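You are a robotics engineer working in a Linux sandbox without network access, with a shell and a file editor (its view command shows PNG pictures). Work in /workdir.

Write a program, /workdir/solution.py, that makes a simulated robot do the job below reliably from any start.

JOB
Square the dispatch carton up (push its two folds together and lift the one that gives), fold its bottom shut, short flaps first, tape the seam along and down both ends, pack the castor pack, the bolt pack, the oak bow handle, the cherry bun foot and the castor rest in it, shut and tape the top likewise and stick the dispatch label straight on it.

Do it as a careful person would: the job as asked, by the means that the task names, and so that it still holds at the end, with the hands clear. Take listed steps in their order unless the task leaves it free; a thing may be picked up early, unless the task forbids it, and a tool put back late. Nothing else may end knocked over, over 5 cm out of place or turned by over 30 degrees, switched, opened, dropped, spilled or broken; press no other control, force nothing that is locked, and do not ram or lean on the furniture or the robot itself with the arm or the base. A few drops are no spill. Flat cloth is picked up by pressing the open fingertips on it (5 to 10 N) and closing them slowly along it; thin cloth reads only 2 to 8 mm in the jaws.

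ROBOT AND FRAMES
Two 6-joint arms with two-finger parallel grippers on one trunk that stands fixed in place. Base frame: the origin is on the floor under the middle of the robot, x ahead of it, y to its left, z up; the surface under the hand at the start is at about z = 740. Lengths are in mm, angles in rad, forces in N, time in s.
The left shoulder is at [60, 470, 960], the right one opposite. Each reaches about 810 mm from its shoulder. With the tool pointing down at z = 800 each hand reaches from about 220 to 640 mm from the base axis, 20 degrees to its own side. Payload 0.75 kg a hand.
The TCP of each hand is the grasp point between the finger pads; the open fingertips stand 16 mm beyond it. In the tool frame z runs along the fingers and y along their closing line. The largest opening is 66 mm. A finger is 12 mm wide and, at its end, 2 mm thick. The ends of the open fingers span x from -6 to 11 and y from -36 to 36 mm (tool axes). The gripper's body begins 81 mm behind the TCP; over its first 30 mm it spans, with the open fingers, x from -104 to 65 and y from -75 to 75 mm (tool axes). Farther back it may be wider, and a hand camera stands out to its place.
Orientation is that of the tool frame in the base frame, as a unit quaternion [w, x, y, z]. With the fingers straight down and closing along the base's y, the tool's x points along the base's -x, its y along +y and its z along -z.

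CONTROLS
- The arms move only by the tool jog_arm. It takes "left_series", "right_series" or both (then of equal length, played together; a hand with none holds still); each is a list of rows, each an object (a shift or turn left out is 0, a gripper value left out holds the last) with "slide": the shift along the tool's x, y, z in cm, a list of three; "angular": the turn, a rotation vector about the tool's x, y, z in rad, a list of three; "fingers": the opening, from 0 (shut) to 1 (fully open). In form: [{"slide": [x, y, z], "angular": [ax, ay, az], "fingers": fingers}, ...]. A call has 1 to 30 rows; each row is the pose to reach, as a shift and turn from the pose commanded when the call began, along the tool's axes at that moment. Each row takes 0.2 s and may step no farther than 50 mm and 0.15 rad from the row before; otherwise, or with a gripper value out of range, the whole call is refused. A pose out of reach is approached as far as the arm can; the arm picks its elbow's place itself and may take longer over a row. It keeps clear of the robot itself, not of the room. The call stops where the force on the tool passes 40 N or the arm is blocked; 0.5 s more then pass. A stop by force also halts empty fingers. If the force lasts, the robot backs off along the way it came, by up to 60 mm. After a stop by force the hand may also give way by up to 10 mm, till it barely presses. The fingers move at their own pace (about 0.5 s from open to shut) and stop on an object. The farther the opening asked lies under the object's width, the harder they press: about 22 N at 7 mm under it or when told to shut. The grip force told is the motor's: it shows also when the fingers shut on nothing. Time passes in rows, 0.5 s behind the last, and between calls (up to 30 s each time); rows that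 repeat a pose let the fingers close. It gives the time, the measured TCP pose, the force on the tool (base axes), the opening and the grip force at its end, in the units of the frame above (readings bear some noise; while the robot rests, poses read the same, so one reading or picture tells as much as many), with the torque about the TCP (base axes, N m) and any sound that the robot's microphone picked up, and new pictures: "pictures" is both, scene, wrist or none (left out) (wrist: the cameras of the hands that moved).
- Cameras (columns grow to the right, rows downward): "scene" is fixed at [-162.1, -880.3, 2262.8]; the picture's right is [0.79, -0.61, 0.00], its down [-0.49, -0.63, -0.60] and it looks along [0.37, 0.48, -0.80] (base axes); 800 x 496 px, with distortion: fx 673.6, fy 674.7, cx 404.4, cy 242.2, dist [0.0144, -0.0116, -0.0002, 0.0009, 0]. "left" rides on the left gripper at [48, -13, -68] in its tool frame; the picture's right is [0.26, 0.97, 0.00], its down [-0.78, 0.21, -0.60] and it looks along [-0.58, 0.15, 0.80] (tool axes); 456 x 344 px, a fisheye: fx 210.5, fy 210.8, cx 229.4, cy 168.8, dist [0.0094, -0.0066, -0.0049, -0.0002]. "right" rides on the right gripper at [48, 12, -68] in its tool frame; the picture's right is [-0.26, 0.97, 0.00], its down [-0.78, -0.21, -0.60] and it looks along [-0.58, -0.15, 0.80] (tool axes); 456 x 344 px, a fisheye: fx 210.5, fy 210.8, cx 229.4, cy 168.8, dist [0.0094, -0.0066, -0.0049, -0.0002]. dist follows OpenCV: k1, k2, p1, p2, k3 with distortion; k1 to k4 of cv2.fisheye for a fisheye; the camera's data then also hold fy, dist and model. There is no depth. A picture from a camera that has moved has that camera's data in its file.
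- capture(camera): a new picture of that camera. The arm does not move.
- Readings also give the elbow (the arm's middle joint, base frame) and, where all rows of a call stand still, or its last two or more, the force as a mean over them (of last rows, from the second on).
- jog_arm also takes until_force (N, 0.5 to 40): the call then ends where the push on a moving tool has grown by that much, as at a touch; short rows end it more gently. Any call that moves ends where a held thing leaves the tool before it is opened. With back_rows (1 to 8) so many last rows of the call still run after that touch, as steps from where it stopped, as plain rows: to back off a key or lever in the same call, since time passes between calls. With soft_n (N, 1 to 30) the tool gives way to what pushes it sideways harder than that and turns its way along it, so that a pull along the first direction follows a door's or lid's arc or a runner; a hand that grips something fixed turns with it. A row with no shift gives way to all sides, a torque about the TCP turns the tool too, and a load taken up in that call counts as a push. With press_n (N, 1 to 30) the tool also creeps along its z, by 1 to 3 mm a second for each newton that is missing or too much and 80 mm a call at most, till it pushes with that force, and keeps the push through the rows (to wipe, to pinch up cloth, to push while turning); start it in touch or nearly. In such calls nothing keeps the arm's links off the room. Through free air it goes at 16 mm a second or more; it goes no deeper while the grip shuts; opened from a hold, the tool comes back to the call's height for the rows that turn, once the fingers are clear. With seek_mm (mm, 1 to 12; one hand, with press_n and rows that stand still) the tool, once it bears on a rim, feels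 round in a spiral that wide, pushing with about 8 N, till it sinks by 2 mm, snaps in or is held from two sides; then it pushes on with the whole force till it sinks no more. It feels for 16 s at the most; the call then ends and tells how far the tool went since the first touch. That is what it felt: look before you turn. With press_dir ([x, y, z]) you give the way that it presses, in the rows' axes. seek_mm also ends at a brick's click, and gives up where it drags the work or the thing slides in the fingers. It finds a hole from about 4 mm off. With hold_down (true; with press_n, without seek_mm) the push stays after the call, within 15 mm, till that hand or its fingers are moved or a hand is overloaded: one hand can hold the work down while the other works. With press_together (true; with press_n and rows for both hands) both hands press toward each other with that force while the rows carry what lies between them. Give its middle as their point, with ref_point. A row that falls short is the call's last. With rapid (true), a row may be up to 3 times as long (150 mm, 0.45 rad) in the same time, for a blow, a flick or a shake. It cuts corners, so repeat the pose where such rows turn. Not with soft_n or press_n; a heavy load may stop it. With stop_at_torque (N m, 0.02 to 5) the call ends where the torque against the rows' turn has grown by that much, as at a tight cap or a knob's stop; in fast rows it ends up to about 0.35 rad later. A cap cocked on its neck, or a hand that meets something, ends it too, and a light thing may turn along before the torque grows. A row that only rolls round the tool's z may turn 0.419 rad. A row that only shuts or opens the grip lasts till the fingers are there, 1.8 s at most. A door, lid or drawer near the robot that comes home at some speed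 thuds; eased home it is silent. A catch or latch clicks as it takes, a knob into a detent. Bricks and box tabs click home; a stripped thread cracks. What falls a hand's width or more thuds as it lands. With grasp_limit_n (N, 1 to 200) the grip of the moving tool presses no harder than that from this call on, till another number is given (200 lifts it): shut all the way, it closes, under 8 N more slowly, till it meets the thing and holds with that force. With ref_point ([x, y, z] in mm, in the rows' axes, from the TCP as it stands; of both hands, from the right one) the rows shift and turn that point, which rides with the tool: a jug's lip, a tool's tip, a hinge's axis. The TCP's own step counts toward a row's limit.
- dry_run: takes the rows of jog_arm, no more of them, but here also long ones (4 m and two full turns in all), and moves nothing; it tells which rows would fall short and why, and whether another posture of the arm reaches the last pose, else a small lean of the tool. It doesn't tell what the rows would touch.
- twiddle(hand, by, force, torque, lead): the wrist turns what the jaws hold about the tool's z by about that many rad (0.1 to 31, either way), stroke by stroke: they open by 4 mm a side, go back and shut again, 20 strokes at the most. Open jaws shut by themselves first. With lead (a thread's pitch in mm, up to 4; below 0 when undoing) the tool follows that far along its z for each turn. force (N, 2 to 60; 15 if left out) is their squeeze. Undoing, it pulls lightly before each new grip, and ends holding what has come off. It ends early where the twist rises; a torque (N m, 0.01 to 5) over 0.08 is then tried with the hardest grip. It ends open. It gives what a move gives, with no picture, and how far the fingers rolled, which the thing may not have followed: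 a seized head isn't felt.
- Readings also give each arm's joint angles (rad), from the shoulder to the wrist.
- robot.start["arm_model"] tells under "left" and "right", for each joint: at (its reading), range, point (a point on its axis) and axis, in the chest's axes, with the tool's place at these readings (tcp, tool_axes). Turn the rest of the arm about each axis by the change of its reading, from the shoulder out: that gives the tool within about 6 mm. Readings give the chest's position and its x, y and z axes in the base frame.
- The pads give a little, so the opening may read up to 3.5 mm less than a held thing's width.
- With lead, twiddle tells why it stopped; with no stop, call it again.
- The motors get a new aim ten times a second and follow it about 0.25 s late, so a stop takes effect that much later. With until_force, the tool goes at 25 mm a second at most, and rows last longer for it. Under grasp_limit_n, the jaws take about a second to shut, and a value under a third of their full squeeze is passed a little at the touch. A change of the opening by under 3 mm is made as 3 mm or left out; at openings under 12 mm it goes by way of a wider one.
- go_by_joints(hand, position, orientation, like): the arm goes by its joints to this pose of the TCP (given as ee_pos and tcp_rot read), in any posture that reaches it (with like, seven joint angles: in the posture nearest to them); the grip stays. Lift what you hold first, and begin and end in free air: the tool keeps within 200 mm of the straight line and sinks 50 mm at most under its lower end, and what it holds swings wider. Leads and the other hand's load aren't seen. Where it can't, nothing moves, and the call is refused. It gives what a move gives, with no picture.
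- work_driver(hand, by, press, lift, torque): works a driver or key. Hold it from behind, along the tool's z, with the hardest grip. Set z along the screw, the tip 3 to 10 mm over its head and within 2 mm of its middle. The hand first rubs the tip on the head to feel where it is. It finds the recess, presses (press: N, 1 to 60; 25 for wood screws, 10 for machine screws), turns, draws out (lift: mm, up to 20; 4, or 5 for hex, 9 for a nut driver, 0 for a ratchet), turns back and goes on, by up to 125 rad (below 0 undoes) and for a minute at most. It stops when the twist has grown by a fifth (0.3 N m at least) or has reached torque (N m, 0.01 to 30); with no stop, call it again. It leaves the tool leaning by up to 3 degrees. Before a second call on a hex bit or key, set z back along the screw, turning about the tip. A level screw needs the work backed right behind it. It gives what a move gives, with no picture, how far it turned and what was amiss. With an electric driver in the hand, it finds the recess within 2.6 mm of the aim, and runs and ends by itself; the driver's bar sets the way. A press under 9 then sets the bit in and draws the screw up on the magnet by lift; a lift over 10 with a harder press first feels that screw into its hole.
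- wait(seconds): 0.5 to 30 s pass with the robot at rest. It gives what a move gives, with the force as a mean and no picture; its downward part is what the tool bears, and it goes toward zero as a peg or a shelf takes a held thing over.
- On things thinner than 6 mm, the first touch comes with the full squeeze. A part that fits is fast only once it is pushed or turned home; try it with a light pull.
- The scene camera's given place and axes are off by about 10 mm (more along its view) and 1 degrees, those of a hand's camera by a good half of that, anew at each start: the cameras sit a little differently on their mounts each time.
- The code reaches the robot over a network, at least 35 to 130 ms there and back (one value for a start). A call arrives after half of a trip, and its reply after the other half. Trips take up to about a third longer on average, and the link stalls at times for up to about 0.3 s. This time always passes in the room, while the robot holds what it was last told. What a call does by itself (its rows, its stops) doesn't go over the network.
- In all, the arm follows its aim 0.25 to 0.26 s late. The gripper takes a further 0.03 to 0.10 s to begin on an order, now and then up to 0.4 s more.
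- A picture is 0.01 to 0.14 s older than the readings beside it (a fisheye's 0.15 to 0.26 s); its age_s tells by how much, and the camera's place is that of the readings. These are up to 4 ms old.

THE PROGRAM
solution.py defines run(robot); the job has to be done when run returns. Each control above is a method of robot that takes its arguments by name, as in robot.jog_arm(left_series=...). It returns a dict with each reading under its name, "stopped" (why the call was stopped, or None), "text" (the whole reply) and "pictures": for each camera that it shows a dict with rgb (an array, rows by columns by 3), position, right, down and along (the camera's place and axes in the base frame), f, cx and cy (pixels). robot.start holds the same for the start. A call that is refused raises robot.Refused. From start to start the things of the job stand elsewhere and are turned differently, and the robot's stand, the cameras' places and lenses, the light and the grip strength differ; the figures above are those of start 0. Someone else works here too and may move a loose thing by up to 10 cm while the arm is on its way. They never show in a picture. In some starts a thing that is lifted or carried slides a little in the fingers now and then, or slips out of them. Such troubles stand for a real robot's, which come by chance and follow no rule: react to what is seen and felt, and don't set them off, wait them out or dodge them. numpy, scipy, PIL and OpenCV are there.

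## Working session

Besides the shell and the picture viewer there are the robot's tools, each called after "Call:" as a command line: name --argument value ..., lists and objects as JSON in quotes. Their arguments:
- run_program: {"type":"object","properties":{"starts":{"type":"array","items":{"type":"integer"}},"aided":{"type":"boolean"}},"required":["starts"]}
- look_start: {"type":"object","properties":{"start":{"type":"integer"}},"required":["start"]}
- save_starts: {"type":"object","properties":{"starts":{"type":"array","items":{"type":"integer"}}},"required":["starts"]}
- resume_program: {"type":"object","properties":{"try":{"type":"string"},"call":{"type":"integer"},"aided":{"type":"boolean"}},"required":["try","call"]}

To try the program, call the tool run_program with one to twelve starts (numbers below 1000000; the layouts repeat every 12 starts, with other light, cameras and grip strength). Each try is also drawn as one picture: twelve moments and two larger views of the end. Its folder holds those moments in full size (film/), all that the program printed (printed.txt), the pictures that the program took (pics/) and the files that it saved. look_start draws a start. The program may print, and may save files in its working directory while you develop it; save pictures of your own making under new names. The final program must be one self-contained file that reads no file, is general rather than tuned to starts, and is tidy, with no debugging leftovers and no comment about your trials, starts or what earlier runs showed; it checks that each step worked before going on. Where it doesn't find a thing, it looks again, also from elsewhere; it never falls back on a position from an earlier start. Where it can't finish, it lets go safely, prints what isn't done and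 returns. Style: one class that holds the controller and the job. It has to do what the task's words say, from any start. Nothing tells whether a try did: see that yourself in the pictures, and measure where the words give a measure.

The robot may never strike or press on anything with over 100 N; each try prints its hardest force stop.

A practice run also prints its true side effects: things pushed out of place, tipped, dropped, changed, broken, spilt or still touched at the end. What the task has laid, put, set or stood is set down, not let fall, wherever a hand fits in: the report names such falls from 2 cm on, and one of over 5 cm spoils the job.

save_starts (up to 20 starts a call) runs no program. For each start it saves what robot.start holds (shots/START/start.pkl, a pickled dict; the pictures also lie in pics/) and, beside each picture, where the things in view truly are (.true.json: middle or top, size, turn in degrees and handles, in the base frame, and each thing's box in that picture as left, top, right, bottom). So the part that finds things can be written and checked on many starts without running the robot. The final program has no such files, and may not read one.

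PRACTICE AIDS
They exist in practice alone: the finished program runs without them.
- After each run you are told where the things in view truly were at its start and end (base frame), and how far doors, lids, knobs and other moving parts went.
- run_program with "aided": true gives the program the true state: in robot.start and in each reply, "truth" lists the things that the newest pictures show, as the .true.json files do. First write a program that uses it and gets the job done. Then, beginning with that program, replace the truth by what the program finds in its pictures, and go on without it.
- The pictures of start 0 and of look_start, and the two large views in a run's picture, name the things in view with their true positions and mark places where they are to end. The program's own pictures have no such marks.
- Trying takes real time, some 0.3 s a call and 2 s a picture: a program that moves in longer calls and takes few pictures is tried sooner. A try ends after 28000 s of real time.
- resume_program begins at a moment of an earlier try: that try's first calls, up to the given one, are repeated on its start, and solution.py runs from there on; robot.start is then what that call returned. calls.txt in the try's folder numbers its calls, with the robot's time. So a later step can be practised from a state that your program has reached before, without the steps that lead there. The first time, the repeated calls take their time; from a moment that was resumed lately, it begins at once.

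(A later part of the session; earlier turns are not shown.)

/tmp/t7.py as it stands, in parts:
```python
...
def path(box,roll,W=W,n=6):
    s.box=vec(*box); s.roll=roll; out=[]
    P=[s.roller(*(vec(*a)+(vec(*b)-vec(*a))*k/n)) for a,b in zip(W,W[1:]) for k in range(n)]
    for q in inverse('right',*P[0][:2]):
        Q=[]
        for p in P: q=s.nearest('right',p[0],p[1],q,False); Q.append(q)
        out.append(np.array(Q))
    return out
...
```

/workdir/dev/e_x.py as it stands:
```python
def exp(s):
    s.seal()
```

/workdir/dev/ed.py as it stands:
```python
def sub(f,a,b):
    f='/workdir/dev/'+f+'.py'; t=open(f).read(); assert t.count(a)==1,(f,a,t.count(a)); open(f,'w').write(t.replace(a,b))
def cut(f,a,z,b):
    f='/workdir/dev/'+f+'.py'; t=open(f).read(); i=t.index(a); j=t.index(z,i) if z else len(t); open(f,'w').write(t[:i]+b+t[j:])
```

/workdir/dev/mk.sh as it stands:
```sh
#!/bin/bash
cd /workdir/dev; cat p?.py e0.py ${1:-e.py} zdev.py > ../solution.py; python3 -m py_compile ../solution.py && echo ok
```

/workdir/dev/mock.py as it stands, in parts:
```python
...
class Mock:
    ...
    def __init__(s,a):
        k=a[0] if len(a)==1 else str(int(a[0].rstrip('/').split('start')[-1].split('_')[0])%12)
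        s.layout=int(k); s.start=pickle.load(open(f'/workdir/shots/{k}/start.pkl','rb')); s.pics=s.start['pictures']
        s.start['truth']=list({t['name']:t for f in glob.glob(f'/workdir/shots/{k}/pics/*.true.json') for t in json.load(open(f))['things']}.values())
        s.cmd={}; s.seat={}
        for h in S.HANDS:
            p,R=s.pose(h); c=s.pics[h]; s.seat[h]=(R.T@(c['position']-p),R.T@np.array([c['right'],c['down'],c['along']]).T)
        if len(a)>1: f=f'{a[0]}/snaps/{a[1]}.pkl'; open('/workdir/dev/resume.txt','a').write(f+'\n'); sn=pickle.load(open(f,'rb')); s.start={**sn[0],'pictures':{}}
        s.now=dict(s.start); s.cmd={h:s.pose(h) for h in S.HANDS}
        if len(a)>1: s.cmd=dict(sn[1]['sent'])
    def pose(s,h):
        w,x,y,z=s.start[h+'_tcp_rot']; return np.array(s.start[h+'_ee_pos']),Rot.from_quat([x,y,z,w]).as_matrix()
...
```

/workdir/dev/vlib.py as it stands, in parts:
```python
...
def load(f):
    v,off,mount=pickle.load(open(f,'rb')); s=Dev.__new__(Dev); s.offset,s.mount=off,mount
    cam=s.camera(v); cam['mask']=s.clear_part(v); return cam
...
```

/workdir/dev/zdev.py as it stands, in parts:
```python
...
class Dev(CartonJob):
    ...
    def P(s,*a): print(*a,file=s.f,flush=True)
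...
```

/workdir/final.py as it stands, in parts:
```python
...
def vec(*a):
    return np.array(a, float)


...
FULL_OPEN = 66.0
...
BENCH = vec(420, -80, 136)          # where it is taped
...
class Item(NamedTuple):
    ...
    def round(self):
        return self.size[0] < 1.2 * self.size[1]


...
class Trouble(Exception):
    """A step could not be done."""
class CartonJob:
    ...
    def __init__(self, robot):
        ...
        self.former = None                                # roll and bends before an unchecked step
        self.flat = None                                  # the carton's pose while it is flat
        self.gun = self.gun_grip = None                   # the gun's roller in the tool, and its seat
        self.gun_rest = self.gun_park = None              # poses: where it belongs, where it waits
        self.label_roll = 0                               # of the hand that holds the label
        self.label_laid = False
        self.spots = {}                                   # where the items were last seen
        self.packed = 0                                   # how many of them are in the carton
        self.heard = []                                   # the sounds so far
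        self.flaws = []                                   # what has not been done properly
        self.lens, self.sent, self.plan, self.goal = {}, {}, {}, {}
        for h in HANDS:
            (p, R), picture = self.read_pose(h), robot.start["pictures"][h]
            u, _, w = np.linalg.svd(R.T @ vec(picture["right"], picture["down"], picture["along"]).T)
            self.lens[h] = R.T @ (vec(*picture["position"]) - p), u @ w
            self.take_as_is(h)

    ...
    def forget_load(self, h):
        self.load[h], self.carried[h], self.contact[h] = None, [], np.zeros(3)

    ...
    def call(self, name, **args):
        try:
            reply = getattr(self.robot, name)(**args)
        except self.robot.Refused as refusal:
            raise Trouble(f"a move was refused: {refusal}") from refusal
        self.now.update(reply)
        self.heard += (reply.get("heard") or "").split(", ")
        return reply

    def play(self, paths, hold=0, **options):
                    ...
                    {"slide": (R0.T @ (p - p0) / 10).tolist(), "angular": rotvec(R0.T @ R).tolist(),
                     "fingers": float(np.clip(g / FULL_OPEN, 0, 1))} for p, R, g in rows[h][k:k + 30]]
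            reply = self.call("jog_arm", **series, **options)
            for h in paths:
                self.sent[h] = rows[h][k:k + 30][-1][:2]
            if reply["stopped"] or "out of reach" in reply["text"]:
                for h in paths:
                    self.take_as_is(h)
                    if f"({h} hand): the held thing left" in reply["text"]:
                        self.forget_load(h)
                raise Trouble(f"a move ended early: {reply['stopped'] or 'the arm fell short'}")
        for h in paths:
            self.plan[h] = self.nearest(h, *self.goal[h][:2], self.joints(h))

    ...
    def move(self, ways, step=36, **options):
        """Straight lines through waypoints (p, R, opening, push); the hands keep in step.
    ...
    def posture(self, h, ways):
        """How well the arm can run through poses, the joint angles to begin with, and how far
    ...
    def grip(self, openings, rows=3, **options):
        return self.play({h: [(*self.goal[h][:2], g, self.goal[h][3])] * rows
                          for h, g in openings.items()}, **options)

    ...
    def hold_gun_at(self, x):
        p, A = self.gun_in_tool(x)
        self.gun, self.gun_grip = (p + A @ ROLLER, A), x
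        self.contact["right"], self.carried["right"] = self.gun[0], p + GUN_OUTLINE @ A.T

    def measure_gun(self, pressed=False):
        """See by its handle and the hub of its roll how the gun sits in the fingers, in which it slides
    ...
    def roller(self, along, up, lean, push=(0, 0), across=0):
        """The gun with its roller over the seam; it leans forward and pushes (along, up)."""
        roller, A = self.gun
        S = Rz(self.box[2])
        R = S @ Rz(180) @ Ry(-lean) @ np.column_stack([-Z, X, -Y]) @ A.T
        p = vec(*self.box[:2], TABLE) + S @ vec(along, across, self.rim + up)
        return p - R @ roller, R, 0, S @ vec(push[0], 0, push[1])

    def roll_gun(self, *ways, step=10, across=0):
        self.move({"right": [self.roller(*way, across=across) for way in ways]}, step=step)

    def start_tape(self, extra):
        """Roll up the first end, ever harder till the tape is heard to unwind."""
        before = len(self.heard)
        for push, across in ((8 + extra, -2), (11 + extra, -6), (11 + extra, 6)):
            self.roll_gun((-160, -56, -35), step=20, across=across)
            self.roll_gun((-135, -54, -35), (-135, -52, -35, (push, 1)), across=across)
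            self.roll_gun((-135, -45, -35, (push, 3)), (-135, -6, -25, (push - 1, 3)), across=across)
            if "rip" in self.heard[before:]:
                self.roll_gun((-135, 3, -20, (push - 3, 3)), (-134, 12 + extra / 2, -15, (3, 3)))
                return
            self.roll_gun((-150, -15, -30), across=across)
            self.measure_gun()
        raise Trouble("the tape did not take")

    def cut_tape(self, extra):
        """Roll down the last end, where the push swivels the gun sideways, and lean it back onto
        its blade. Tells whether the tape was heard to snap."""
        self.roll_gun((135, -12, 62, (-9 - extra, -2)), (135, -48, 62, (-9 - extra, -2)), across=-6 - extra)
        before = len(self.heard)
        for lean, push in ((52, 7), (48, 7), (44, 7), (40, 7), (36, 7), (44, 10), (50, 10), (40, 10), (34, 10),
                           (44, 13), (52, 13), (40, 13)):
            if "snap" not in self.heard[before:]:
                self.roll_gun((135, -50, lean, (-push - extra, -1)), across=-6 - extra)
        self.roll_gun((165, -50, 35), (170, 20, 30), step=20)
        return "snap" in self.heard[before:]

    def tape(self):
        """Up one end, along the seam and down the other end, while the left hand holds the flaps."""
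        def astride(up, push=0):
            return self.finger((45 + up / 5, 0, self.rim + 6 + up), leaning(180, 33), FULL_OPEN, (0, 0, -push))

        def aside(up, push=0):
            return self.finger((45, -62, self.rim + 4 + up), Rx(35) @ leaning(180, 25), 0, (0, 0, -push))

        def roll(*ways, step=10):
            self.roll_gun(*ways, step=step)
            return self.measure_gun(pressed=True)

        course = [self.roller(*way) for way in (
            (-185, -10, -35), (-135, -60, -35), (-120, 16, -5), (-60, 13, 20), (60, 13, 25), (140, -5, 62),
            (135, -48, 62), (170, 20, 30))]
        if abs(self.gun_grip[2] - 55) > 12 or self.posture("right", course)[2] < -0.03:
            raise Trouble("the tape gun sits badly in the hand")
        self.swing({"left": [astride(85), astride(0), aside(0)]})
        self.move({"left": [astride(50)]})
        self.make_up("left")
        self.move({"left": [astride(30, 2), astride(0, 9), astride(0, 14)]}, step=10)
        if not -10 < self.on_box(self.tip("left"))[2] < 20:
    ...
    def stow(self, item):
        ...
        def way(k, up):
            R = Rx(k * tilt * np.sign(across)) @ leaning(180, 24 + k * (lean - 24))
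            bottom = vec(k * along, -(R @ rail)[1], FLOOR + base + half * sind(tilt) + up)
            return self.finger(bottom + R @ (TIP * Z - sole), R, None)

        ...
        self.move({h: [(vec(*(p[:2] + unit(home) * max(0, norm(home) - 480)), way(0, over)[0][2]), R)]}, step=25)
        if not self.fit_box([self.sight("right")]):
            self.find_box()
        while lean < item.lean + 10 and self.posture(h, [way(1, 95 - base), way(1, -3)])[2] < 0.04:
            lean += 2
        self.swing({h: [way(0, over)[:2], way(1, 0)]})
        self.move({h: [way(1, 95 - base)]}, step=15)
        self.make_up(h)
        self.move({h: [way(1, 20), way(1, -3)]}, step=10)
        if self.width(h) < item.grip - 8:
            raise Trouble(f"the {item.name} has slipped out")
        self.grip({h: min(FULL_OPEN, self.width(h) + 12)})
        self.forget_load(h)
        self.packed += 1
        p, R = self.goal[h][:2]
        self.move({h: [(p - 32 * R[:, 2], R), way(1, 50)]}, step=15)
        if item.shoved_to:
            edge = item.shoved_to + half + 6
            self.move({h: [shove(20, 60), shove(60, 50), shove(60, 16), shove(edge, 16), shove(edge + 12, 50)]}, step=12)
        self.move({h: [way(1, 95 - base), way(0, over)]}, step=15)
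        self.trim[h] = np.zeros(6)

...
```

```bash
cd /workdir && grep -l "held thing left" runs/0[789]*_start*/log.txt | while read f; do echo "$f: $(grep -h '>>.*held thing left' $f | cut -c1-70 | tr '\n' ';')"; done
```

```text
runs/076_start23/log.txt:   >> 170 stopped in row 25 (right hand): the held thing left the tool;;
runs/076_start25/log.txt:   >> 343 stopped in row 9 (right hand): the held thing left the tool; ;
runs/076_start28/log.txt:   >> 193 stopped in row 6 (right hand): the held thing left the tool; ;
runs/081_start23/log.txt:   >> 294 heard: thud | stopped in row 7 (left hand): the held thing le;
runs/083_start23/log.txt:   >> 297 heard: thud | stopped in row 1 (left hand): the held thing le;  >> 298 stopped in row 1 (left hand): the held thing left the tool; t;
runs/084_start23/log.txt:   >> 300 heard: thud | stopped in row 1 (left hand): the held thing le;
runs/085_start24/log.txt:   >> 88 stopped in row 11 (right hand): the held thing left the tool; ;
runs/088_start44/log.txt:   >> 212 stopped in row 4 (left hand): the held thing left the tool; t;
runs/088_start46/log.txt:   >> 212 stopped in row 4 (left hand): the held thing left the tool; t;
runs/090_start44/log.txt:   >> 212 stopped in row 4 (left hand): the held thing left the tool; t;
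runs/092_start51/log.txt:   >> 343 heard: thud | stopped in row 10 (right hand): the held thing ;
runs/097_start66/log.txt:   >> 250 stopped in row 4 (left hand): the held thing left the tool; t;
runs/097_start69/log.txt:   >> 243 heard: thud | stopped in row 1 (left hand): the held thing le;
runs/097_start71/log.txt:   >> 260 stopped in row 11 (left hand): the held thing left the tool; ;
```

```bash
cd /workdir; f(){ grep -v -E "near|find|view|fit|measured" $1/log.txt | sed 's/model \[[^]]*\]//; s/  */ /g; s/np.float64//g; s/\.\([] ]\)/\1/g' | cut -c1-130; }; f runs/097_start63 | grep -B32 "not cut" | head -34; echo; f runs/097_start71 | grep -B22 "not cut" | head -24; echo; f runs/097_start69 | grep -B5 "sits badly"
```

```text
 >> 318 heard: rip, snap, rip, rip
318 (-135, -6, -25) g56 tw13.0 true [-135 -8 -20] F [-9.7 -3.5 -5.1]
319 (-134, (13.875), -15) g54 tw-0.2 true [-104 -7 19] F [-1.8 -2.6 -5.3]
320 (-124, 17, -5) g53 tw-0.7 true [-102 -5 14] F [-2.8 -3.2 -4.4]
 in hand [ 4.2 7.2 55.8 0.3 -0 ] 1.00 [-111.9 3.7 10.9]
 >> 322 heard: rip, rip
322 (-65, 13, 20) g54 tw0.2 true [-52 -5 12] F [-1 -1.1 5.8]
 in hand [ 4.4 7 56.8 0.4 0 ] 0.97 [-57 5 10.1]
 >> 326 heard: rip, rip
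326 (20, 13, 23) g56 tw2.8 true [24 -3 11] F [-1.3 1.7 5.4]
 in hand [ 3.8 6.3 58.5 3.3 -0 ] 0.98 [19.1 6.1 9.7]
 >> 328 heard: rip, rip
328 (100, 13, 35) g57 tw2.9 true [108 -4 11] F [-0.6 1.9 1.8]
 in hand [ 3.1 5.9 58.1 4 -0 ] 0.92 [100.8 0.9 11.2]
330 (135, 4, 62) g57 tw0.5 true [147 -0 -3] F [-3.2 3.3 -3.8]
331 (136, -9, 62) g57 tw0.2 true [145 -3 -13] F [-1.6 1.1 -3.2]
 in hand [ 2.8 8.4 57 0.9 -0 ] 0.95 [140 -0.6 -11.9]
 >> 333 heard: rip, snap, rip, snap
333 (135, -48, 62) g70 tw-15.4 true [142 19 -77] F [ 5.3 0.1 -2.6]
334 (135, -50, 52) g70 tw-14.7 true [146 20 -71] F [ 6.6 -3.5 -4.6]
335 (135, -50, 48) g70 tw-15.0 true [151 19 -68] F [ 6.6 -3 -4.3]
336 (135, -50, 44) g70 tw-15.4 true [155 19 -65] F [ 7 -2.5 -3.4]
337 (135, -50, 40) g70 tw-15.4 true [156 18 -60] F [ 7.7 -2.8 -2 ]
338 (135, -50, 36) g70 tw-14.9 true [157 18 -55] F [ 8.3 -2.4 -1 ]
339 (135, -50, 44) g71 tw-15.1 true [148 15 -55] F [5.4 2.1 0 ]
340 (135, -50, 50) g71 tw-15.5 true [147 16 -62] F [ 4.5 3.3 -0.7]
341 (135, -50, 40) g72 tw-15.8 true [155 21 -57] F [ 9.8 -3 -0.2]
342 (135, -50, 34) g73 tw-16.0 true [156 22 -48] F [ 9.1 -2.8 -0.3]
343 (135, -50, 44) g75 tw-19.1 true [154 21 -52] F [6.8 0.5 0.8]
344 (135, -50, 52) g79 tw-18.8 true [150 33 -59] F [5.6 2.9 0.4]
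345 (135, -50, 40) g84 tw-19.1 true [159 48 -48] F [10.5 -3.4 -2.2]
346 (170, 20, 30) g62 tw-1.0 true [177 10 17] F [ 0.2 -0.8 -5.2]
 !! lay_tape the tape was not cut

 in hand [ 4.6 9 54.1 2.7 0.1] 1.00 [20.9 2.8 12.6]
 >> 129 heard: rip, rip
129 (100, 13, 35) g54 tw2.3 true [110 2 12] F [-2.5 3.6 3.8]
 in hand [ 4.5 8.7 54.7 3.7 0 ] 0.95 [101.6 3.7 13.3]
131 (135, 4, 62) g53 tw-0.9 true [148 2 -6] F [-5.8 3.4 -5.4]
132 (136, -9, 62) g54 tw-1.8 true [148 -0 -19] F [-0.6 1.1 -2 ]
 in hand [ 4.6 10.5 53.2 -0.2 0.1] 0.99 [141.4 -2.1 -15.8]
 >> 134 heard: rip, snap
134 (135, -48, 62) g68 tw-16.6 true [144 22 -76] F [ 8.3 -0.3 -1.9]
135 (135, -50, 52) g68 tw-17.2 true [153 25 -73] F [ 8.3 -5.2 -3 ]
136 (135, -50, 48) g68 tw-17.0 true [155 23 -69] F [ 8.9 -5.6 -1.9]
137 (135, -50, 44) g68 tw-16.7 true [157 25 -64] F [ 9.9 -2.8 -1.7]
138 (135, -50, 40) g68 tw-16.7 true [159 21 -59] F [ 9.9 -3.8 -0.7]
139 (135, -50, 36) g68 tw-16.9 true [163 24 -55] F [ 9.4 -3.4 -0.1]
140 (135, -50, 44) g69 tw-17.4 true [152 22 -53] F [6.2 2.2 1 ]
141 (135, -50, 50) g70 tw-17.6 true [151 25 -60] F [ 3.9 3.2 -0.7]
142 (135, -50, 40) g70 tw-18.2 true [160 25 -55] F [10.7 -4.2 1.2]
143 (135, -50, 34) g70 tw-18.7 true [161 27 -47] F [10.8 -3.4 1.5]
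144 (135, -50, 44) g72 tw-19.8 true [155 28 -51] F [7.9 2 0.9]
145 (135, -50, 52) g72 tw-20.2 true [152 28 -59] F [ 5.7 2.6 -0.8]
146 (135, -50, 40) g73 tw-20.4 true [161 31 -51] F [12.6 -2.4 2.3]
147 (170, 20, 30) g60 tw-7.6 true [198 21 11] F [ 0.6 0.8 -5.4]
 !! lay_tape the tape was not cut

[78] shift t=166.3 C[366, -140, 876] y-44 t90 a=87.7 lbo=88 rbo=88 
[87] flat 6 t=179.4 C[361, -146, 876] y-45 t90 a=87.9 babo=90 fbo=3 lbo=90 rbo=90 
[94] flat 1 t=189.2 C[361, -146, 876] y-45 t90 a=87.7 babo=90 fbo=90 ft=4 lbo=90 rbo=90 
[99] fold_long_flaps t=198.9 C[362, -143, 876] y-46 t90 a=88.3 babo=53 fbo=51 lbo=89 rbo=89 
 in hand [ 4.6 -30.6 69 0.8 2.8] 0.98 [-292 55.6 -70.5]
 !! lay_tape the tape gun sits badly in the hand
```

```bash
cd /workdir && cat > dev/cuts.py <<'E'
"""cuts.py RUNDIRS : sounds and gun pose on both end walls of each tape pass"""
import sys,re
for d in sys.argv[1:]:
    L=open(d+'/log.txt').read().replace('np.float64','').split('\n'); heard={}
    for l in L:
        m=re.match(r'\s*>> (\d+) heard: ([a-z, ]*)',l)
        if m: heard[int(m[1])]=''.join(w[0] for w in m[2].split(', '))
    o=''
    for l in L:
        m=re.match(r'(\d+) \((-?\d+), \(?(-?[\d.]+)\)?, (-?\d+)\) g(\d+) tw(\S+) true \[([^]]*)\]',l)
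        if m:
            n,a,u,b=int(m[1]),int(m[2]),float(m[3]),int(m[4]); t=[int(float(x)) for x in m[7].split()]
            if a==-135 and u==-52: o+=f' | start tw{float(m[6]):.0f} {t} {heard.get(n,"")}'
            elif a==-135 and u==-6: o+=f' up {heard.get(n,"-")}'
            elif a==135 and u==-48: o+=f' | down g{m[5]} tw{float(m[6]):.0f} {t} {heard.get(n,"-")} :'
            elif a==135 and u==-50: o+=' '+heard.get(n,'.')
            elif a==170: o+=' off '+heard.get(n,'-')
        elif 'glow' in l or ('!!' in l and 'tape' in l):
            g=[float(x) for x in re.findall(r'-?\d+\.?',l)]
            print(d[5:],o,f'glow {min(g[:11]):.0f} {min(g[11:14]):.0f} {min(g[14:]):.0f}' if 'glow' in l else l[13:]); o=''
E
python3 dev/cuts.py runs/097_start*
```

```text
097_start60  | start tw3 [-133, -1, -54]  up rr | down g63 tw-6 [137, 7, -59] r : . s off - glow 29 28 32
097_start60  | start tw4 [-134, -1, -53] rsr up srr | down g61 tw-4 [136, 7, -61] rsr : . . s off - glow 37 28 33
097_start61  | start tw2 [-133, -9, -47] r up r | down g58 tw-4 [136, -8, -57] r : . . s off - glow 29 27 33
097_start61  | start tw5 [-134, 1, -52] rsr up srr | down g58 tw-5 [135, -7, -60] rsr : r . s off - glow 28 25 31
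097_start62  | start tw7 [-136, 7, -62]  up r | down g66 tw-9 [139, 17, -68] r : s off - glow 28 26 34
097_start62  | start tw5 [-133, 0, -59] r up srr | down g66 tw-9 [138, 17, -68] rsr : s off - glow 30 26 30
097_start63  | start tw10 [-135, -11, -67]  up rr | down g63 tw-15 [140, 7, -77] r : . . . . . s off - glow 22 32 36
097_start63  | start tw12 [-134, -6, -70] rsr up rsrr | down g70 tw-15 [142, 19, -77] rsrs : . . . . . . . . . . . . off -  the tape was not cut
097_start63  | start tw12 [-136, -6, -71] rsr up rsrr | down g69 tw-15 [141, 11, -77] rsr : s off - glow 22 26 36
097_start64  | start tw4 [-135, 0, -57]  up rr | down g57 tw-4 [136, -3, -56] r : . . s off - glow 27 17 33
097_start64  | start tw2 [-134, 2, -53] rsr up srr | down g57 tw-5 [139, -2, -58] rsr : r . s off - glow 33 26 31
097_start65  | start tw6 [-135, -4, -50] r up r | down g60 tw-2 [136, -2, -58] r : . . s off - glow 28 27 31
097_start65  | start tw5 [-135, 0, -48] r up r | down g55 tw-3 [135, -5, -62] rsr : . . s off - glow 28 24 30
097_start66  | start tw8 [-134, 1, -64]  up rr | down g64 tw-11 [139, 18, -67] r : s off - glow 32 31 33
097_start66  | start tw7 [-135, 1, -65] r up srr | down g68 tw-11 [140, 29, -68] r : s off - glow 33 21 31
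097_start67  | start tw12 [-135, -8, -69] r up r | down g56 tw-14 [141, 3, -79] r : s off - glow 27 22 31
097_start67  | start tw11 [-135, -3, -68] rsr up rsr | down g48 tw-10 [139, -1, -74] rsr : s off - glow 33 27 30
097_start68  | start tw7 [-135, -6, -60] r up r | down g63 tw-6 [136, -1, -61] r : . . s off - glow 30 33 29
097_start68  | start tw5 [-135, 0, -59] r up srr | down g62 tw-7 [138, -1, -64] rsr : . . s off - glow 30 26 29
097_start69   the tape gun sits badly in the hand
097_start69  | start tw2 [-134, -5, -50] r up r | down g61 tw-4 [135, -7, -56] r : . . s off - glow 29 29 32
097_start69  | start tw3 [-135, -1, -55] r up srr | down g60 tw-4 [135, -3, -60] rsr : . . s off - glow 30 26 31
097_start70  | start tw4 [-135, -4, -55]  up rr | down g59 tw-3 [137, 3, -57] r : . . s off - glow 23 21 34
097_start70  | start tw2 [-134, 2, -51] r up r | down g56 tw-3 [138, -2, -55] rsr : . . s off - glow 31 25 32
097_start71  | start tw11 [-134, -11, -69]  up rr | down g68 tw-17 [144, 22, -76] rs : . . . . . . . . . . . . off -  the tape was not cut
097_start71  | start tw9 [-134, -13, -68]  up r | down g59 tw-12 [139, 5, -70] r : s off - glow 32 33 33
097_start71  | start tw15 [-135, -2, -80] r up - | down g66 tw-16 [145, 23, -79] rsr : rs off - glow 29 -3 31
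097_start71  | start tw13 [-135, -7, -79] r up rsr | down g64 tw-17 [146, 20, -84] rsr : s off - glow 30 26 33
```

```bash
cd /workdir && python3 - <<'E'
import sys; sys.path.insert(0,'/workdir/dev')
from ed import *
sub('p1','''                    if f"({h} hand): the held thing left" in reply["text"]:
                        self.forget_load(h)''','''                    gripping = self.width(h) > 5 and self.now[h + "_finger_force"] > 3
                    if f"({h} hand): the held thing left" in reply["text"] and not gripping:
                        self.forget_load(h)''')
sub('p1','''        self.heard += (reply.get("heard") or "").split(", ")''','''        self.heard += [sound for sound in (reply.get("heard") or "").split(", ") if sound in ("rip", "snap")]''')
sub('p1','''# the sounds so far''','''# the tape's sounds so far''')
sub('p6','''        self.move({h: [way(1, 20), way(1, -3)]}, step=10)
        self.P('   down', self.pose(h)[0] - self.goal[h][0])
        if self.width(h) < item.grip - 8:
            raise Trouble(f"the {item.name} has slipped out")
        self.grip({h: min(FULL_OPEN, self.width(h) + 12)})
''','''        self.move({h: [way(1, 15)]}, step=10)
        width = self.width(h)
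        if width < item.grip - 8:
            raise Trouble(f"the {item.name} has slipped out")
        with suppress(Trouble):         # touching down can shift the item in the fingers, which ends the move
            self.move({h: [way(1, -3)]}, step=10)
        self.P('   down', self.pose(h)[0] - way(1, -3)[0])
        self.grip({h: min(FULL_OPEN, width + 12)})
''')
cut('p5','    def start_tape(self, extra):','    def tape(self):','''    def start_tape(self, extra):
        """Roll up the first end, ever harder till the tape is heard to unwind."""
        low = 1.5 * extra - 54
        for push, across in ((8 + extra, -2), (11 + extra, -6), (11 + extra, 6)):
            self.roll_gun((-160, low - 2, -35), step=20, across=across)
            self.roll_gun((-135, low, -35), (-135, low + 2, -35, (push, 1)), across=across)
            before = len(self.heard)
            self.roll_gun((-135, low + 9, -35, (push, 3)), (-135, -6, -25, (push - 1, 3)), across=across)
            if "rip" in self.heard[before:]:
                self.roll_gun((-135, 3, -20, (push - 3, 3)), (-134, 12 + extra / 2, -15, (3, 3)))
                return
            self.roll_gun((-150, -15, -30), across=across)
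            self.measure_gun()
        raise Trouble("the tape did not take")

    def cut_tape(self, extra):
        """Roll down the last end, where the push swivels the gun sideways, and lean it back onto
        its blade. The tape is cut when a snap is the last that is heard of it."""
        low = 1.5 * extra - 50
        self.roll_gun((135, -12, 62, (-9 - extra, -2)), (135, low + 2, 62, (-9 - extra, -2)), across=-6 - extra)
        before = len(self.heard)
        for lean, push in ((52, 7), (48, 7), (44, 7), (40, 7), (36, 7), (44, 10), (50, 10), (40, 10), (34, 10),
                           (44, 13), (52, 13), (40, 13)):
            if self.heard[-1] != "snap" or (push == 7 and len(self.heard) == before):
                self.roll_gun((135, low, lean, (-push - extra, -1)), across=-6 - extra)
        self.roll_gun((165, low, 35), (170, 20, 30), step=20)
        return self.heard[-1] == "snap"

''')
E
python3 - <<'E'
s=open('/workdir/dev/cuts.py').read()
s=s.replace("a==-135 and u==-52","a==-135 and u<-40").replace("a==135 and u==-48","a==135 and b==62 and u<-30").replace("a==135 and u==-50","a==135 and u<-30")
open('/workdir/dev/cuts.py','w').write(s)
E
grep -n "heard" dev/p?.py | cut -c1-140; cat dev/ed.py; grep -n "fold_long_flaps" runs/097_start71/log.txt runs/097_start63/log.txt runs/092_start50/log.txt| cut -c1-80; sh dev/mk.sh e_x.py; python3 dev/mock.py runs/097_start71 405
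```

```text
dev/p1.py:26:        self.heard = []                                   # the tape's sounds so far
dev/p1.py:134:        self.heard += [sound for sound in (reply.get("heard") or "").split(", ") if sound in ("rip", "snap")]
dev/p5.py:131:        """Roll up the first end, ever harder till the tape is heard to unwind."""
dev/p5.py:136:            before = len(self.heard)
dev/p5.py:138:            if "rip" in self.heard[before:]:
dev/p5.py:147:        its blade. The tape is cut when a snap is the last that is heard of it."""
dev/p5.py:150:        before = len(self.heard)
dev/p5.py:153:            if self.heard[-1] != "snap" or (push == 7 and len(self.heard) == before):
dev/p5.py:156:        return self.heard[-1] == "snap"
def sub(f,a,b):
    f='/workdir/dev/'+f+'.py'; t=open(f).read(); assert t.count(a)==1,(f,a,t.count(a)); open(f,'w').write(t.replace(a,b))
def cut(f,a,z,b):
    f='/workdir/dev/'+f+'.py'; t=open(f).read(); i=t.index(a); j=t.index(z,i) if z else len(t); open(f,'w').write(t[:i]+b+t[j:])
runs/097_start71/log.txt:25:[99] fold_long_flaps t=198.7 C[363, -150, 876] y-45 
runs/097_start71/log.txt:176:[405] fold_long_flaps t=808.1 C[484, -22, 792] y-44
runs/097_start63/log.txt:25:[99] fold_long_flaps t=196.2 C[352, -150, 876] y-43 
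runs/097_start63/log.txt:120:[298] fold_long_flaps t=581.3 C[474, -23, 792] y-43
runs/092_start50/log.txt:26:[99] fold_long_flaps t=199.4 C[355, -146, 876] y-45 
runs/092_start50/log.txt:215:[435] fold_long_flaps t=818.4 C[474, -24, 792] y-44
ok
real 1 s, sim 895 s
```

Call:
resume_program --try "097_start71" --call 405 --aided true

```text
start 71: the program ran to its end; ended at 976 s after 102 calls; force stops 0; side effects: spares bolts was dropped, not set down; spares castors was dropped, not set down; picture: runs/098_start71/film.png
truly, at the start (base frame, mm): castor pack middle [684.0, 342.0, 757.0], turned -152.0 degrees; dispatch carton inside top [430.0, 19.0, 828.0], turned -102.0 degrees; bolt pack middle [466.0, 283.0, 755.0], turned -44.0 degrees; oak bow handle middle [673.0, 146.0, 755.0], turned -48.0 degrees; cherry bun foot middle [538.0, 418.0, 759.0], turned 165.0 degrees; castor rest middle [366.0, 281.0, 749.0], turned -48.0 degrees; dispatch label middle [444.0, -547.0, 815.0], turned -63.0 degrees; dispatch carton back bottom flap middle [347.0, -138.0, 752.0], turned to 0.0 degrees (shut 90.0, open 0.0); dispatch carton right bottom flap middle [344.0, -173.0, 745.0], turned to -0.0 degrees (shut 90.0, open 0.0); dispatch carton back wall middle [439.0, -157.0, 752.0], turned to 178.0 degrees (shut 90.0, open 0.0); dispatch carton front bottom flap middle [382.0, 29.0, 742.0], turned to 0.0 degrees (shut 90.0, open 0.0); dispatch carton right wall middle [432.0, -191.0, 745.0], turned to 2.0 degrees (shut 90.0, open 0.0); dispatch carton left bottom flap middle [393.0, 62.0, 749.0], turned to 0.0 degrees (shut 90.0, open 0.0); dispatch carton left wall middle [481.0, 44.0, 749.0], turned to 2.0 degrees (shut 90.0, open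 0.0); dispatch carton back top flap middle [531.0, -176.0, 752.0], turned to 0.0 degrees (shut 90.0, open 0.0); dispatch carton right top flap middle [520.0, -210.0, 745.0], turned to -0.0 degrees (shut 90.0, open 0.0)
truly, at the end (base frame, mm): dispatch carton middle [487.0, -25.0, 792.0], turned -44.0 degrees; dispatch label middle [444.0, -547.0, 815.0], turned -63.0 degrees; dispatch carton right top flap middle [483.0, -141.0, 839.0], turned to 90.0 degrees (shut 90.0, open 0.0); dispatch carton right wall middle [514.0, -171.0, 792.0], turned to 90.9 degrees (shut 90.0, open 0.0); dispatch carton left top flap middle [369.0, -33.0, 839.0], turned to 90.0 degrees (shut 90.0, open 0.0); dispatch carton back top flap middle [395.0, -117.0, 843.0], turned to 90.2 degrees (shut 90.0, open 0.0); dispatch carton front top flap middle [457.0, -56.0, 843.0], turned to 90.3 degrees (shut 90.0, open 0.0); dispatch carton left wall middle [338.0, -2.0, 792.0], turned to 90.9 degrees (shut 90.0, open 0.0); red tape gun middle [576.0, -336.0, 769.0], turned -6.0 degrees; dispatch carton back wall middle [365.0, -148.0, 792.0], turned to 89.1 degrees (shut 90.0, open 0.0); label feeder middle [467.0, -536.0, 777.0], turned -63.0 degrees; leaflet middle [878.0, -77.0, 873.0], turned -90.0 degrees
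truly, parts that move: dispatch carton back bottom flap turns from 90 (shut) to 0 (open) degrees: 0 at the start, 0 to 90.3 on the way, 90 at the end; dispatch carton right bottom flap turns from 90 (shut) to 0 (open) degrees: -0 at the start, -0 to 147.4 on the way, 89.8 at the end; dispatch carton back wall turns from 90 (shut) to 0 (open) degrees: 178 at the start, 45 to 178 on the way, 89.1 at the end; dispatch carton front bottom flap turns from 90 (shut) to 0 (open) degrees: 0 at the start, -0.3 to 90.3 on the way, 90 at the end; dispatch carton right wall turns from 90 (shut) to 0 (open) degrees: 2 at the start, 2 to 135 on the way, 90.9 at the end; dispatch carton left bottom flap turns from 90 (shut) to 0 (open) degrees: 0 at the start, 0 to 147.5 on the way, 89.8 at the end; dispatch carton left wall turns from 90 (shut) to 0 (open) degrees: 2 at the start, 2 to 135 on the way, 90.9 at the end; dispatch carton back top flap turns from 90 (shut) to 0 (open) degrees: 0 at the start, -1.5 to 90.3 on the way, 90.2 at the end
```

```bash
cd /workdir && python3 dev/cuts.py runs/098_start71; dev/tl runs/098_start71 | head -24
```

```text
098_start71  | start tw15 [-135, -3, -73] rsr up - | start tw17 [-133, 14, -74] srsr up - | start tw19 [-133, 25, -67] sr up -  the tape did not take
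098_start71  | start tw8 [-135, -13, -63] rsr up srr | down g51 tw-10 [138, -6, -62] rsr : . rs off - glow 28 30 33
runs/098_start71
resumed 405 0.8
 astride 4
423 (-160, (-48.957499999999996), -35) g52 tw-1.7 true [-152 -6 -43] F [ 0.1 -0.7 -2 ] rip, snap, rip
424 (-135, (-44.957499999999996), -35) g54 tw14.9 true [-135 -3 -73] F [-8.2 -2.9 -6 ]
425 (-135, -6, -25) g56 tw15.4 true [-134 -2 -27] F [-7.1 -2.5 -5 ]
426 (-150, -15, -30) g47 tw-0.1 true [-141 -15 -19] F [ 3 2.6 -4.2]
428 (-160, (-48.957499999999996), -35) g47 tw0.6 true [-153 -6 -44] F [ 3.6 3.9 -4 ] snap, rip, snap, rip
429 (-135, (-44.957499999999996), -35) g56 tw17.0 true [-133 14 -74] F [-11.5 -3.3 -6 ]
430 (-135, -6, -25) g58 tw18.1 true [-135 14 -27] F [-10.3 -4.4 -5.5]
431 (-150, -15, -30) g53 tw4.8 true [-153 15 -23] F [ 4 3.6 -3.6]
433 (-160, (-48.957499999999996), -35) g54 tw5.0 true [-152 6 -42] F [-0.7 -1 -3 ] snap, rip
434 (-135, (-44.957499999999996), -35) g62 tw19.3 true [-133 25 -67] F [-11.5 -1.9 -5.1]
435 (-135, -6, -25) g65 tw21.7 true [-134 33 -23] F [-10.6 -3.7 -5.6]
436 (-150, -15, -30) g64 tw4.5 true [-141 39 -8] F [ 3 3 -4.3]
 !! lay_tape the tape did not take snap
 astride 4
470 (-160, (-49.0925), -35) g50 tw-1.1 true [-154 -6 -48] F [-2.9 -4.1 -4.4] rip, snap, rip
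471 (-135, (-45.0925), -35) g49 tw8.4 true [-135 -13 -63] F [-11.5 -2.6 -4.8] snap, rip, rip
472 (-135, -6, -25) g49 tw9.5 true [-136 -15 -19] F [-10.4 -3.5 -5.5] rip
473 (-134, (14.302499999999998), -15) g46 tw-0.5 true [-107 -23 18] F [-1.9 -5.1 -3 ]
474 (-124, 17, -5) g46 tw-0.5 true [-106 -19 13] F [-1.5 -3.9 -4 ] rip, rip
476 (-65, 13, 20) g48 tw-0.6 true [-53 4 11] F [-1.1 0.3 8 ] rip, rip
480 (20, 13, 23) g48 tw3.3 true [22 4 11] F [-2 2.1 7 ] rip, rip
```

```bash
cd /workdir && cat > /tmp/rock.py <<'E'
import sys,re,pickle,glob
rows=[]
for d in sys.argv[1:]:
    L=open(d+'/log.txt').read().replace('np.float64','').split('\n'); rec=pickle.load(open(d+'/rec.pkl','rb')); last=None; first=True
    n0=int(L[0].split()[1]) if L[0].startswith('resumed') else 0
    for l in L:
        m=re.match(r'\s*in hand \[([^]]*)\]',l)
        if m: last=[round(float(x)) for x in m[1].split()]
        if 'astride' in l: first=True
        m=re.match(r'(\d+) \((-?\d+), \(?(-?[\d.]+)\)?, (-?\d+)\) g(\d+) tw(\S+) true \[([^]]*)\].*F \[([^]]*)\]',l)
        if m and int(m[2])==-135 and float(m[3])<-40 and first:
            first=False; r=rec[int(m[1])-1-n0]
            rows.append((r['right_finger_force'],d[5:],last,r['right_grip_width'],m[6],m[8].split()[0]))
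for r in sorted(rows):
    if r[0]<27: print(*r)
E
python3 /tmp/rock.py runs/097_start* runs/098_start71; cat > /tmp/lean.py <<'E'
import sys; sys.argv=['mock.py','3']
src=open('/workdir/dev/mock.py').read().split("a=[os.path")[0]; exec(src)
m=Mock(['3']); os.chdir('/tmp/mock'); s=S.Dev(m); s.box=S.BENCH.copy()
for roll in (180,0):
  s.roll=roll
  for grip in (50,56,62):
    s.hold_gun_at(S.vec(3,8,grip,0,0)); o=[]
    for lean in (-35,-40,-45,-50):
        course=[s.roller(*w) for w in ((-185,-10,lean),(-160,-50,lean),(-135,-60,lean),(-110,-30,lean),(-120,16,-5),(-60,13,20),(60,13,25),(140,-5,62),(135,-48,62),(170,20,30))]
        o.append(round(s.posture('right',course)[2],2))
    print(roll,grip,o, course[2][0].round())
E
python3 /tmp/lean.py
```

```text
22.4 097_start71 [1, 9, 55, 1, 0] 25.5 10.8 -11.1
22.9 097_start67 [0, 8, 44, 1, 0] 26.4 11.7 -8.7
22.9 097_start71 [1, 8, 53, 1, 0] 26.7 13.4 -10.3
22.9 097_start71 [2, 10, 53, 0, 0] 24.9 9.2 -10.8
22.9 098_start71 [1, 9, 52, 0, 0] 27.3 14.9 -8.2
23.2 098_start71 [2, 12, 50, 0, 1] 24.9 8.4 -11.5
23.5 097_start67 [1, 7, 44, 1, 0] 25.8 10.9 -9.8
23.7 097_start71 [2, 9, 53, 1, 0] 27.3 15.0 -9.2
24.3 097_start63 [-1, 5, 54, 0, 0] 24.8 10.2 -8.4
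24.7 097_start63 [-1, 6, 54, 0, 0] 25.3 11.5 -11.3
25.4 097_start63 [-1, 5, 54, 0, 0] 25.3 11.9 -11.2
180 50 [0.25, 0.25, 0.25, 0.25] [ 639. -280.  959.]
180 56 [0.25, 0.25, 0.25, 0.25] [ 639. -280.  959.]
180 62 [0.25, 0.25, 0.25, 0.25] [ 639. -280.  959.]
0 50 [0.25, 0.25, 0.25, 0.21] [ 639. -280.  876.]
0 56 [0.25, 0.25, 0.25, 0.25] [ 639. -280.  876.]
0 62 [0.25, 0.25, 0.25, 0.25] [ 639. -280.  876.]
```

```bash
cd /workdir && python3 - <<'E'
import sys; sys.path.insert(0,'/workdir/dev')
from ed import *
cut('p5','    def start_tape(self, extra):','    def cut_tape(self, extra):','''    def start_tape(self, extra):
        """Roll up the first end, ever harder till the tape is heard to unwind."""
        low, lean = 2.5 * extra - 54, -35 - 2 * extra
        for push, across in ((8 + extra, -2), (11 + extra, -6), (11 + extra, 6)):
            self.roll_gun((-160, low - 2, lean), step=20, across=across)
            self.roll_gun((-135, low, lean), (-135, low + 2, lean, (push, 1)), across=across)
            before = len(self.heard)
            self.roll_gun((-135, low + 9, lean, (push, 3)), (-135, extra - 6, lean + 10, (push - 1, 3)), across=across)
            if "rip" in self.heard[before:]:
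                self.roll_gun((-135, 3 + extra, -20 - extra, (push - 3, 3)), (-134, 12 + extra / 2, -15, (3, 3)))
                return
            self.roll_gun((-150, -15, lean), across=across)
            self.measure_gun()
            lean -= 3
        raise Trouble("the tape did not take")

''')
sub('p5','(-185, -10, -35), (-135, -60, -35), (-120, 16, -5)','(-185, -10, -40), (-135, -60, -40), (-120, 16, -5)')
s=open('/workdir/dev/cuts.py').read()
s=s.replace("a==-135 and u<-40","a==-135 and u<-30").replace("a==-135 and u==-6","a==-135 and -7<u<1")
open('/workdir/dev/cuts.py','w').write(s)
E
sh dev/mk.sh e_x.py; python3 dev/mock.py runs/097_start71 405
```

```text
ok
real 1 s, sim 896 s
```

Call:
resume_program --try "097_start71" --call 405 --aided true

```text
start 71: the program ran to its end; ended at 980 s after 102 calls; force stops 0; side effects: spares bolts was dropped, not set down; spares castors was dropped, not set down; picture: runs/099_start71/film.png
truly, at the start (base frame, mm): castor pack middle [684.0, 342.0, 757.0], turned -152.0 degrees; dispatch carton inside top [430.0, 19.0, 828.0], turned -102.0 degrees; bolt pack middle [466.0, 283.0, 755.0], turned -44.0 degrees; oak bow handle middle [673.0, 146.0, 755.0], turned -48.0 degrees; cherry bun foot middle [538.0, 418.0, 759.0], turned 165.0 degrees; castor rest middle [366.0, 281.0, 749.0], turned -48.0 degrees; dispatch label middle [444.0, -547.0, 815.0], turned -63.0 degrees; dispatch carton back bottom flap middle [347.0, -138.0, 752.0], turned to 0.0 degrees (shut 90.0, open 0.0); dispatch carton right bottom flap middle [344.0, -173.0, 745.0], turned to -0.0 degrees (shut 90.0, open 0.0); dispatch carton back wall middle [439.0, -157.0, 752.0], turned to 178.0 degrees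 (shut 90.0, open 0.0); dispatch carton front bottom flap middle [382.0, 29.0, 742.0], turned to 0.0 degrees (shut 90.0, open 0.0); dispatch carton right wall middle [432.0, -191.0, 745.0], turned to 2.0 degrees (shut 90.0, open 0.0); dispatch carton left bottom flap middle [393.0, 62.0, 749.0], turned to 0.0 degrees (shut 90.0, open 0.0); dispatch carton left wall middle [481.0, 44.0, 749.0], turned to 2.0 degrees (shut 90.0, open 0.0); dispatch carton back top flap middle [531.0, -176.0, 752.0], turned to 0.0 degrees (shut 90.0, open 0.0); dispatch carton right top flap middle [520.0, -210.0, 745.0], turned to -0.0 degrees (shut 90.0, open 0.0)
truly, at the end (base frame, mm): dispatch carton middle [488.0, -26.0, 792.0], turned -44.0 degrees; dispatch label middle [444.0, -547.0, 815.0], turned -63.0 degrees; dispatch carton right top flap middle [484.0, -141.0, 839.0], turned to 90.0 degrees (shut 90.0, open 0.0); dispatch carton right wall middle [514.0, -172.0, 792.0], turned to 90.9 degrees (shut 90.0, open 0.0); dispatch carton left top flap middle [369.0, -33.0, 839.0], turned to 90.0 degrees (shut 90.0, open 0.0); dispatch carton back top flap middle [395.0, -118.0, 843.0], turned to 90.2 degrees (shut 90.0, open 0.0); dispatch carton front top flap middle [458.0, -57.0, 843.0], turned to 90.3 degrees (shut 90.0, open 0.0); red tape gun middle [568.0, -333.0, 769.0], turned -9.0 degrees; dispatch carton left wall middle [338.0, -3.0, 792.0], turned to 90.9 degrees (shut 90.0, open 0.0); dispatch carton back wall middle [365.0, -149.0, 792.0], turned to 89.1 degrees (shut 90.0, open 0.0); label feeder middle [467.0, -536.0, 777.0], turned -63.0 degrees; leaflet middle [878.0, -77.0, 873.0], turned -90.0 degrees
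truly, parts that move: dispatch carton back bottom flap turns from 90 (shut) to 0 (open) degrees: 0 at the start, 0 to 0 on the way, 0 at the end; dispatch carton right bottom flap turns from 90 (shut) to 0 (open) degrees: -0 at the start, -0 to 89.8 on the way, 89.8 at the end; dispatch carton back wall turns from 90 (shut) to 0 (open) degrees: 178 at the start, 89 to 178 on the way, 89.1 at the end; dispatch carton front bottom flap turns from 90 (shut) to 0 (open) degrees: 0 at the start, 0 to 0 on the way, 0 at the end; dispatch carton right wall turns from 90 (shut) to 0 (open) degrees: 2 at the start, 2 to 91 on the way, 90.9 at the end; dispatch carton left bottom flap turns from 90 (shut) to 0 (open) degrees: 0 at the start, 0 to 0 on the way, 0 at the end; dispatch carton left wall turns from 90 (shut) to 0 (open) degrees: 2 at the start, 2 to 91 on the way, 90.9 at the end; dispatch carton back top flap turns from 90 (shut) to 0 (open) degrees: 0 at the start, 0 to 90.3 on the way, 90.2 at the end
```

```bash
cd /workdir && python3 dev/cuts.py runs/099_start71; dev/tl runs/099_start71 | head -14
```

```text
099_start71   the tape did not take
099_start71  | down g54 tw-11 [137, -8, -63] r : sr s off - glow 30 30 31
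runs/099_start71
resumed 405 0.5
 astride 4
423 (-160, (-44.15), (-44.480000000000004)) g52 tw-1.2 true [-152 -4 -38] F [-0.9 -1.5 -3.5] rip, snap, rip
424 (-135, (-40.15), (-44.480000000000004)) g57 tw15.6 true [-133 7 -74] F [-9.2 -2.9 -5.6]
425 (-135, (-1.2599999999999998), (-34.480000000000004)) g57 tw16.3 true [-135 2 -29] F [-9.1 -4.
426 (-150, -15, (-44.480000000000004)) g53 tw6.2 true [-154 0 -30] F [ 3.6 3.2 -4 ]
428 (-160, (-44.15), (-47.480000000000004)) g53 tw6.4 true [-154 -7 -37] F [ 3.4 4.3 -3.4] snap, rip, snap, rip
429 (-135, (-40.15), (-47.480000000000004)) g58 tw17.9 true [-134 5 -64] F [-17 -4.2 -5.5]
430 (-135, (-1.2599999999999998), (-37.480000000000004)) g62 tw22.5 true [-134 13 -30] F [-12.4 -
431 (-150, -15, (-47.480000000000004)) g63 tw8.4 true [-146 30 -13] F [ 4.9 4.6 -3.5]
433 (-160, (-44.15), (-50.480000000000004)) g63 tw7.9 true [-149 17 -30] F [-0.5 -1 -3.9]
434 (-135, (-40.15), (-50.480000000000004)) g78 tw20.5 true [-134 58 -56] F [-11.7 -1 -5.2]
435 (-135, (-1.2599999999999998), (-40.480000000000004)) g81 tw22.7 true [-135 69 -11] F [-13.8 -3.3 snap
```

```bash
cd /workdir && cat > dev/e_x.py <<'E'
def exp(s):
    extra=4.7
    low, lean, push = -40, -55, 11
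    s.roll_gun((-160, low - 2, lean), step=20, across=-2)
    s.roll_gun((-135, low, lean), across=-2)
    for p in (4,8,11): s.roll_gun((-135, low, lean, (p, 1)), across=-2)
    s.measure_gun(pressed=True)
    for up in (-30,-20,-10,0,8,16):
        s.roll_gun((-135, up, lean+(up+40)/5, (push, 3)), across=-2)
    s.roll_gun((-160, 10, lean+10), across=-2)
    s.call('capture',camera='scene')
    s.roll_gun((-200, 60, -20), step=20)
E
sh dev/mk.sh e_x.py; grep -n -A3 astride runs/099_start71/log.txt | head -5 | cut -c1-100; ls runs/099_start71/snaps | sort -n | sed -n 12,20p | tr '\n' ' '; sed -n 14,20p runs/099_start71/calls.txt
```

```text
ok
8:   astride 4
9-   in hand [ 1.   9.3 52.8  0.3  0. ] 0.95 [-186.2   -6.5   -8.6]
10-422 measured g53 tw-0.7 true [-179.   -6.   -7.] model [-186.   -6.   -9.] F [ 4.2  4.  -4.6]
11-423 (-160, np.float64(-44.15), np.float64(-44.480000000000004)) g52 tw-1.2 true [-152.   -4.  -38
--
421.pkl 422.pkl 423.pkl 424.pkl 425.pkl 426.pkl 427.pkl 428.pkl 429.pkl 14 15.8 s capture
15 18.7 s jog_arm
16 18.8 s capture
17 18.9 s capture
18 21.7 s jog_arm
19 21.8 s capture
20 21.9 s capture
```

```bash
cd /workdir && python3 dev/mock.py runs/099_start71 422; sed -n '420,424p' runs/099_start71/calls.txt
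```

```text
real 0 s, sim 851 s
420 832.0 s jog_arm
421 837.5 s jog_arm
422 837.6 s capture
423 838.8 s jog_arm
424 841.0 s jog_arm
```

Call:
resume_program --try "099_start71" --call 422 --aided true

```text
start 71: the program ran to its end; ended at 853 s after 15 calls; force stops 0; side effects: spares carton back top is still touched; spares carton front top is still touched; spares gun is still touched; spares bolts was dropped, not set down; spares castors was dropped, not set down; picture: runs/100_start71/film.png
truly, at the start (base frame, mm): castor pack middle [684.0, 342.0, 757.0], turned -152.0 degrees; dispatch carton inside top [430.0, 19.0, 828.0], turned -102.0 degrees; bolt pack middle [466.0, 283.0, 755.0], turned -44.0 degrees; oak bow handle middle [673.0, 146.0, 755.0], turned -48.0 degrees; cherry bun foot middle [538.0, 418.0, 759.0], turned 165.0 degrees; castor rest middle [366.0, 281.0, 749.0], turned -48.0 degrees; dispatch label middle [444.0, -547.0, 815.0], turned -63.0 degrees; dispatch carton back bottom flap middle [347.0, -138.0, 752.0], turned to 0.0 degrees (shut 90.0, open 0.0); dispatch carton right bottom flap middle [344.0, -173.0, 745.0], turned to -0.0 degrees (shut 90.0, open 0.0); dispatch carton back wall middle [439.0, -157.0, 752.0], turned to 178.0 degrees (shut 90.0, open 0.0); dispatch carton front bottom flap middle [382.0, 29.0, 742.0], turned to 0.0 degrees (shut 90.0, open 0.0); dispatch carton right wall middle [432.0, -191.0, 745.0], turned to 2.0 degrees (shut 90.0, open 0.0); dispatch carton left bottom flap middle [393.0, 62.0, 749.0], turned to 0.0 degrees (shut 90.0, open 0.0); dispatch carton left wall middle [481.0, 44.0, 749.0], turned to 2.0 degrees (shut 90.0, open 0.0); dispatch carton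 back top flap middle [531.0, -176.0, 752.0], turned to 0.0 degrees (shut 90.0, open 0.0); dispatch carton right top flap middle [520.0, -210.0, 745.0], turned to -0.0 degrees (shut 90.0, open 0.0)
truly, at the end (base frame, mm): dispatch carton middle [486.0, -24.0, 792.0], turned -44.0 degrees; bolt pack middle [398.0, -117.0, 769.0], turned -66.0 degrees; oak bow handle middle [391.0, -148.0, 754.0], turned -44.0 degrees; dispatch label middle [444.0, -547.0, 815.0], turned -63.0 degrees; dispatch carton left top flap middle [368.0, -32.0, 839.0], turned to 90.1 degrees (shut 90.0, open 0.0); red tape gun middle [635.0, -288.0, 1013.0], turned 153.0 degrees; dispatch carton back top flap middle [394.0, -116.0, 843.0], turned to 90.3 degrees (shut 90.0, open 0.0); dispatch carton front top flap middle [456.0, -55.0, 843.0], turned to 90.2 degrees (shut 90.0, open 0.0); dispatch carton left wall middle [337.0, -1.0, 792.0], turned to 91.0 degrees (shut 90.0, open 0.0); dispatch carton back wall middle [364.0, -147.0, 792.0], turned to 89.0 degrees (shut 90.0, open 0.0); dispatch carton right top flap middle [482.0, -140.0, 839.0], turned to 90.1 degrees (shut 90.0, open 0.0); dispatch carton right bottom flap middle [482.0, -140.0, 745.0], turned to 89.7 degrees (shut 90.0, open 0.0); dispatch carton right wall middle [513.0, -170.0, 792.0], turned to 91.0 degrees (shut 90.0, open 0.0); leaflet middle [878.0, -77.0, 873.0], turned -90.0 degrees; label feeder middle [467.0, -536.0, 777.0], turned -63.0 degrees
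truly, parts that move: dispatch carton back bottom flap turns from 90 (shut) to 0 (open) degrees: 0 at the start, 0 to 0 on the way, 0 at the end; dispatch carton right bottom flap turns from 90 (shut) to 0 (open) degrees: -0 at the start, -0 to 89.7 on the way, 89.7 at the end; dispatch carton back wall turns from 90 (shut) to 0 (open) degrees: 178 at the start, 89 to 178 on the way, 89 at the end; dispatch carton front bottom flap turns from 90 (shut) to 0 (open) degrees: 0 at the start, 0 to 0 on the way, 0 at the end; dispatch carton right wall turns from 90 (shut) to 0 (open) degrees: 2 at the start, 2 to 91 on the way, 91 at the end; dispatch carton left bottom flap turns from 90 (shut) to 0 (open) degrees: 0 at the start, 0 to 0 on the way, 0 at the end; dispatch carton left wall turns from 90 (shut) to 0 (open) degrees: 2 at the start, 2 to 91 on the way, 91 at the end; dispatch carton back top flap turns from 90 (shut) to 0 (open) degrees: 0 at the start, 0 to 90.3 on the way, 90.3 at the end
```

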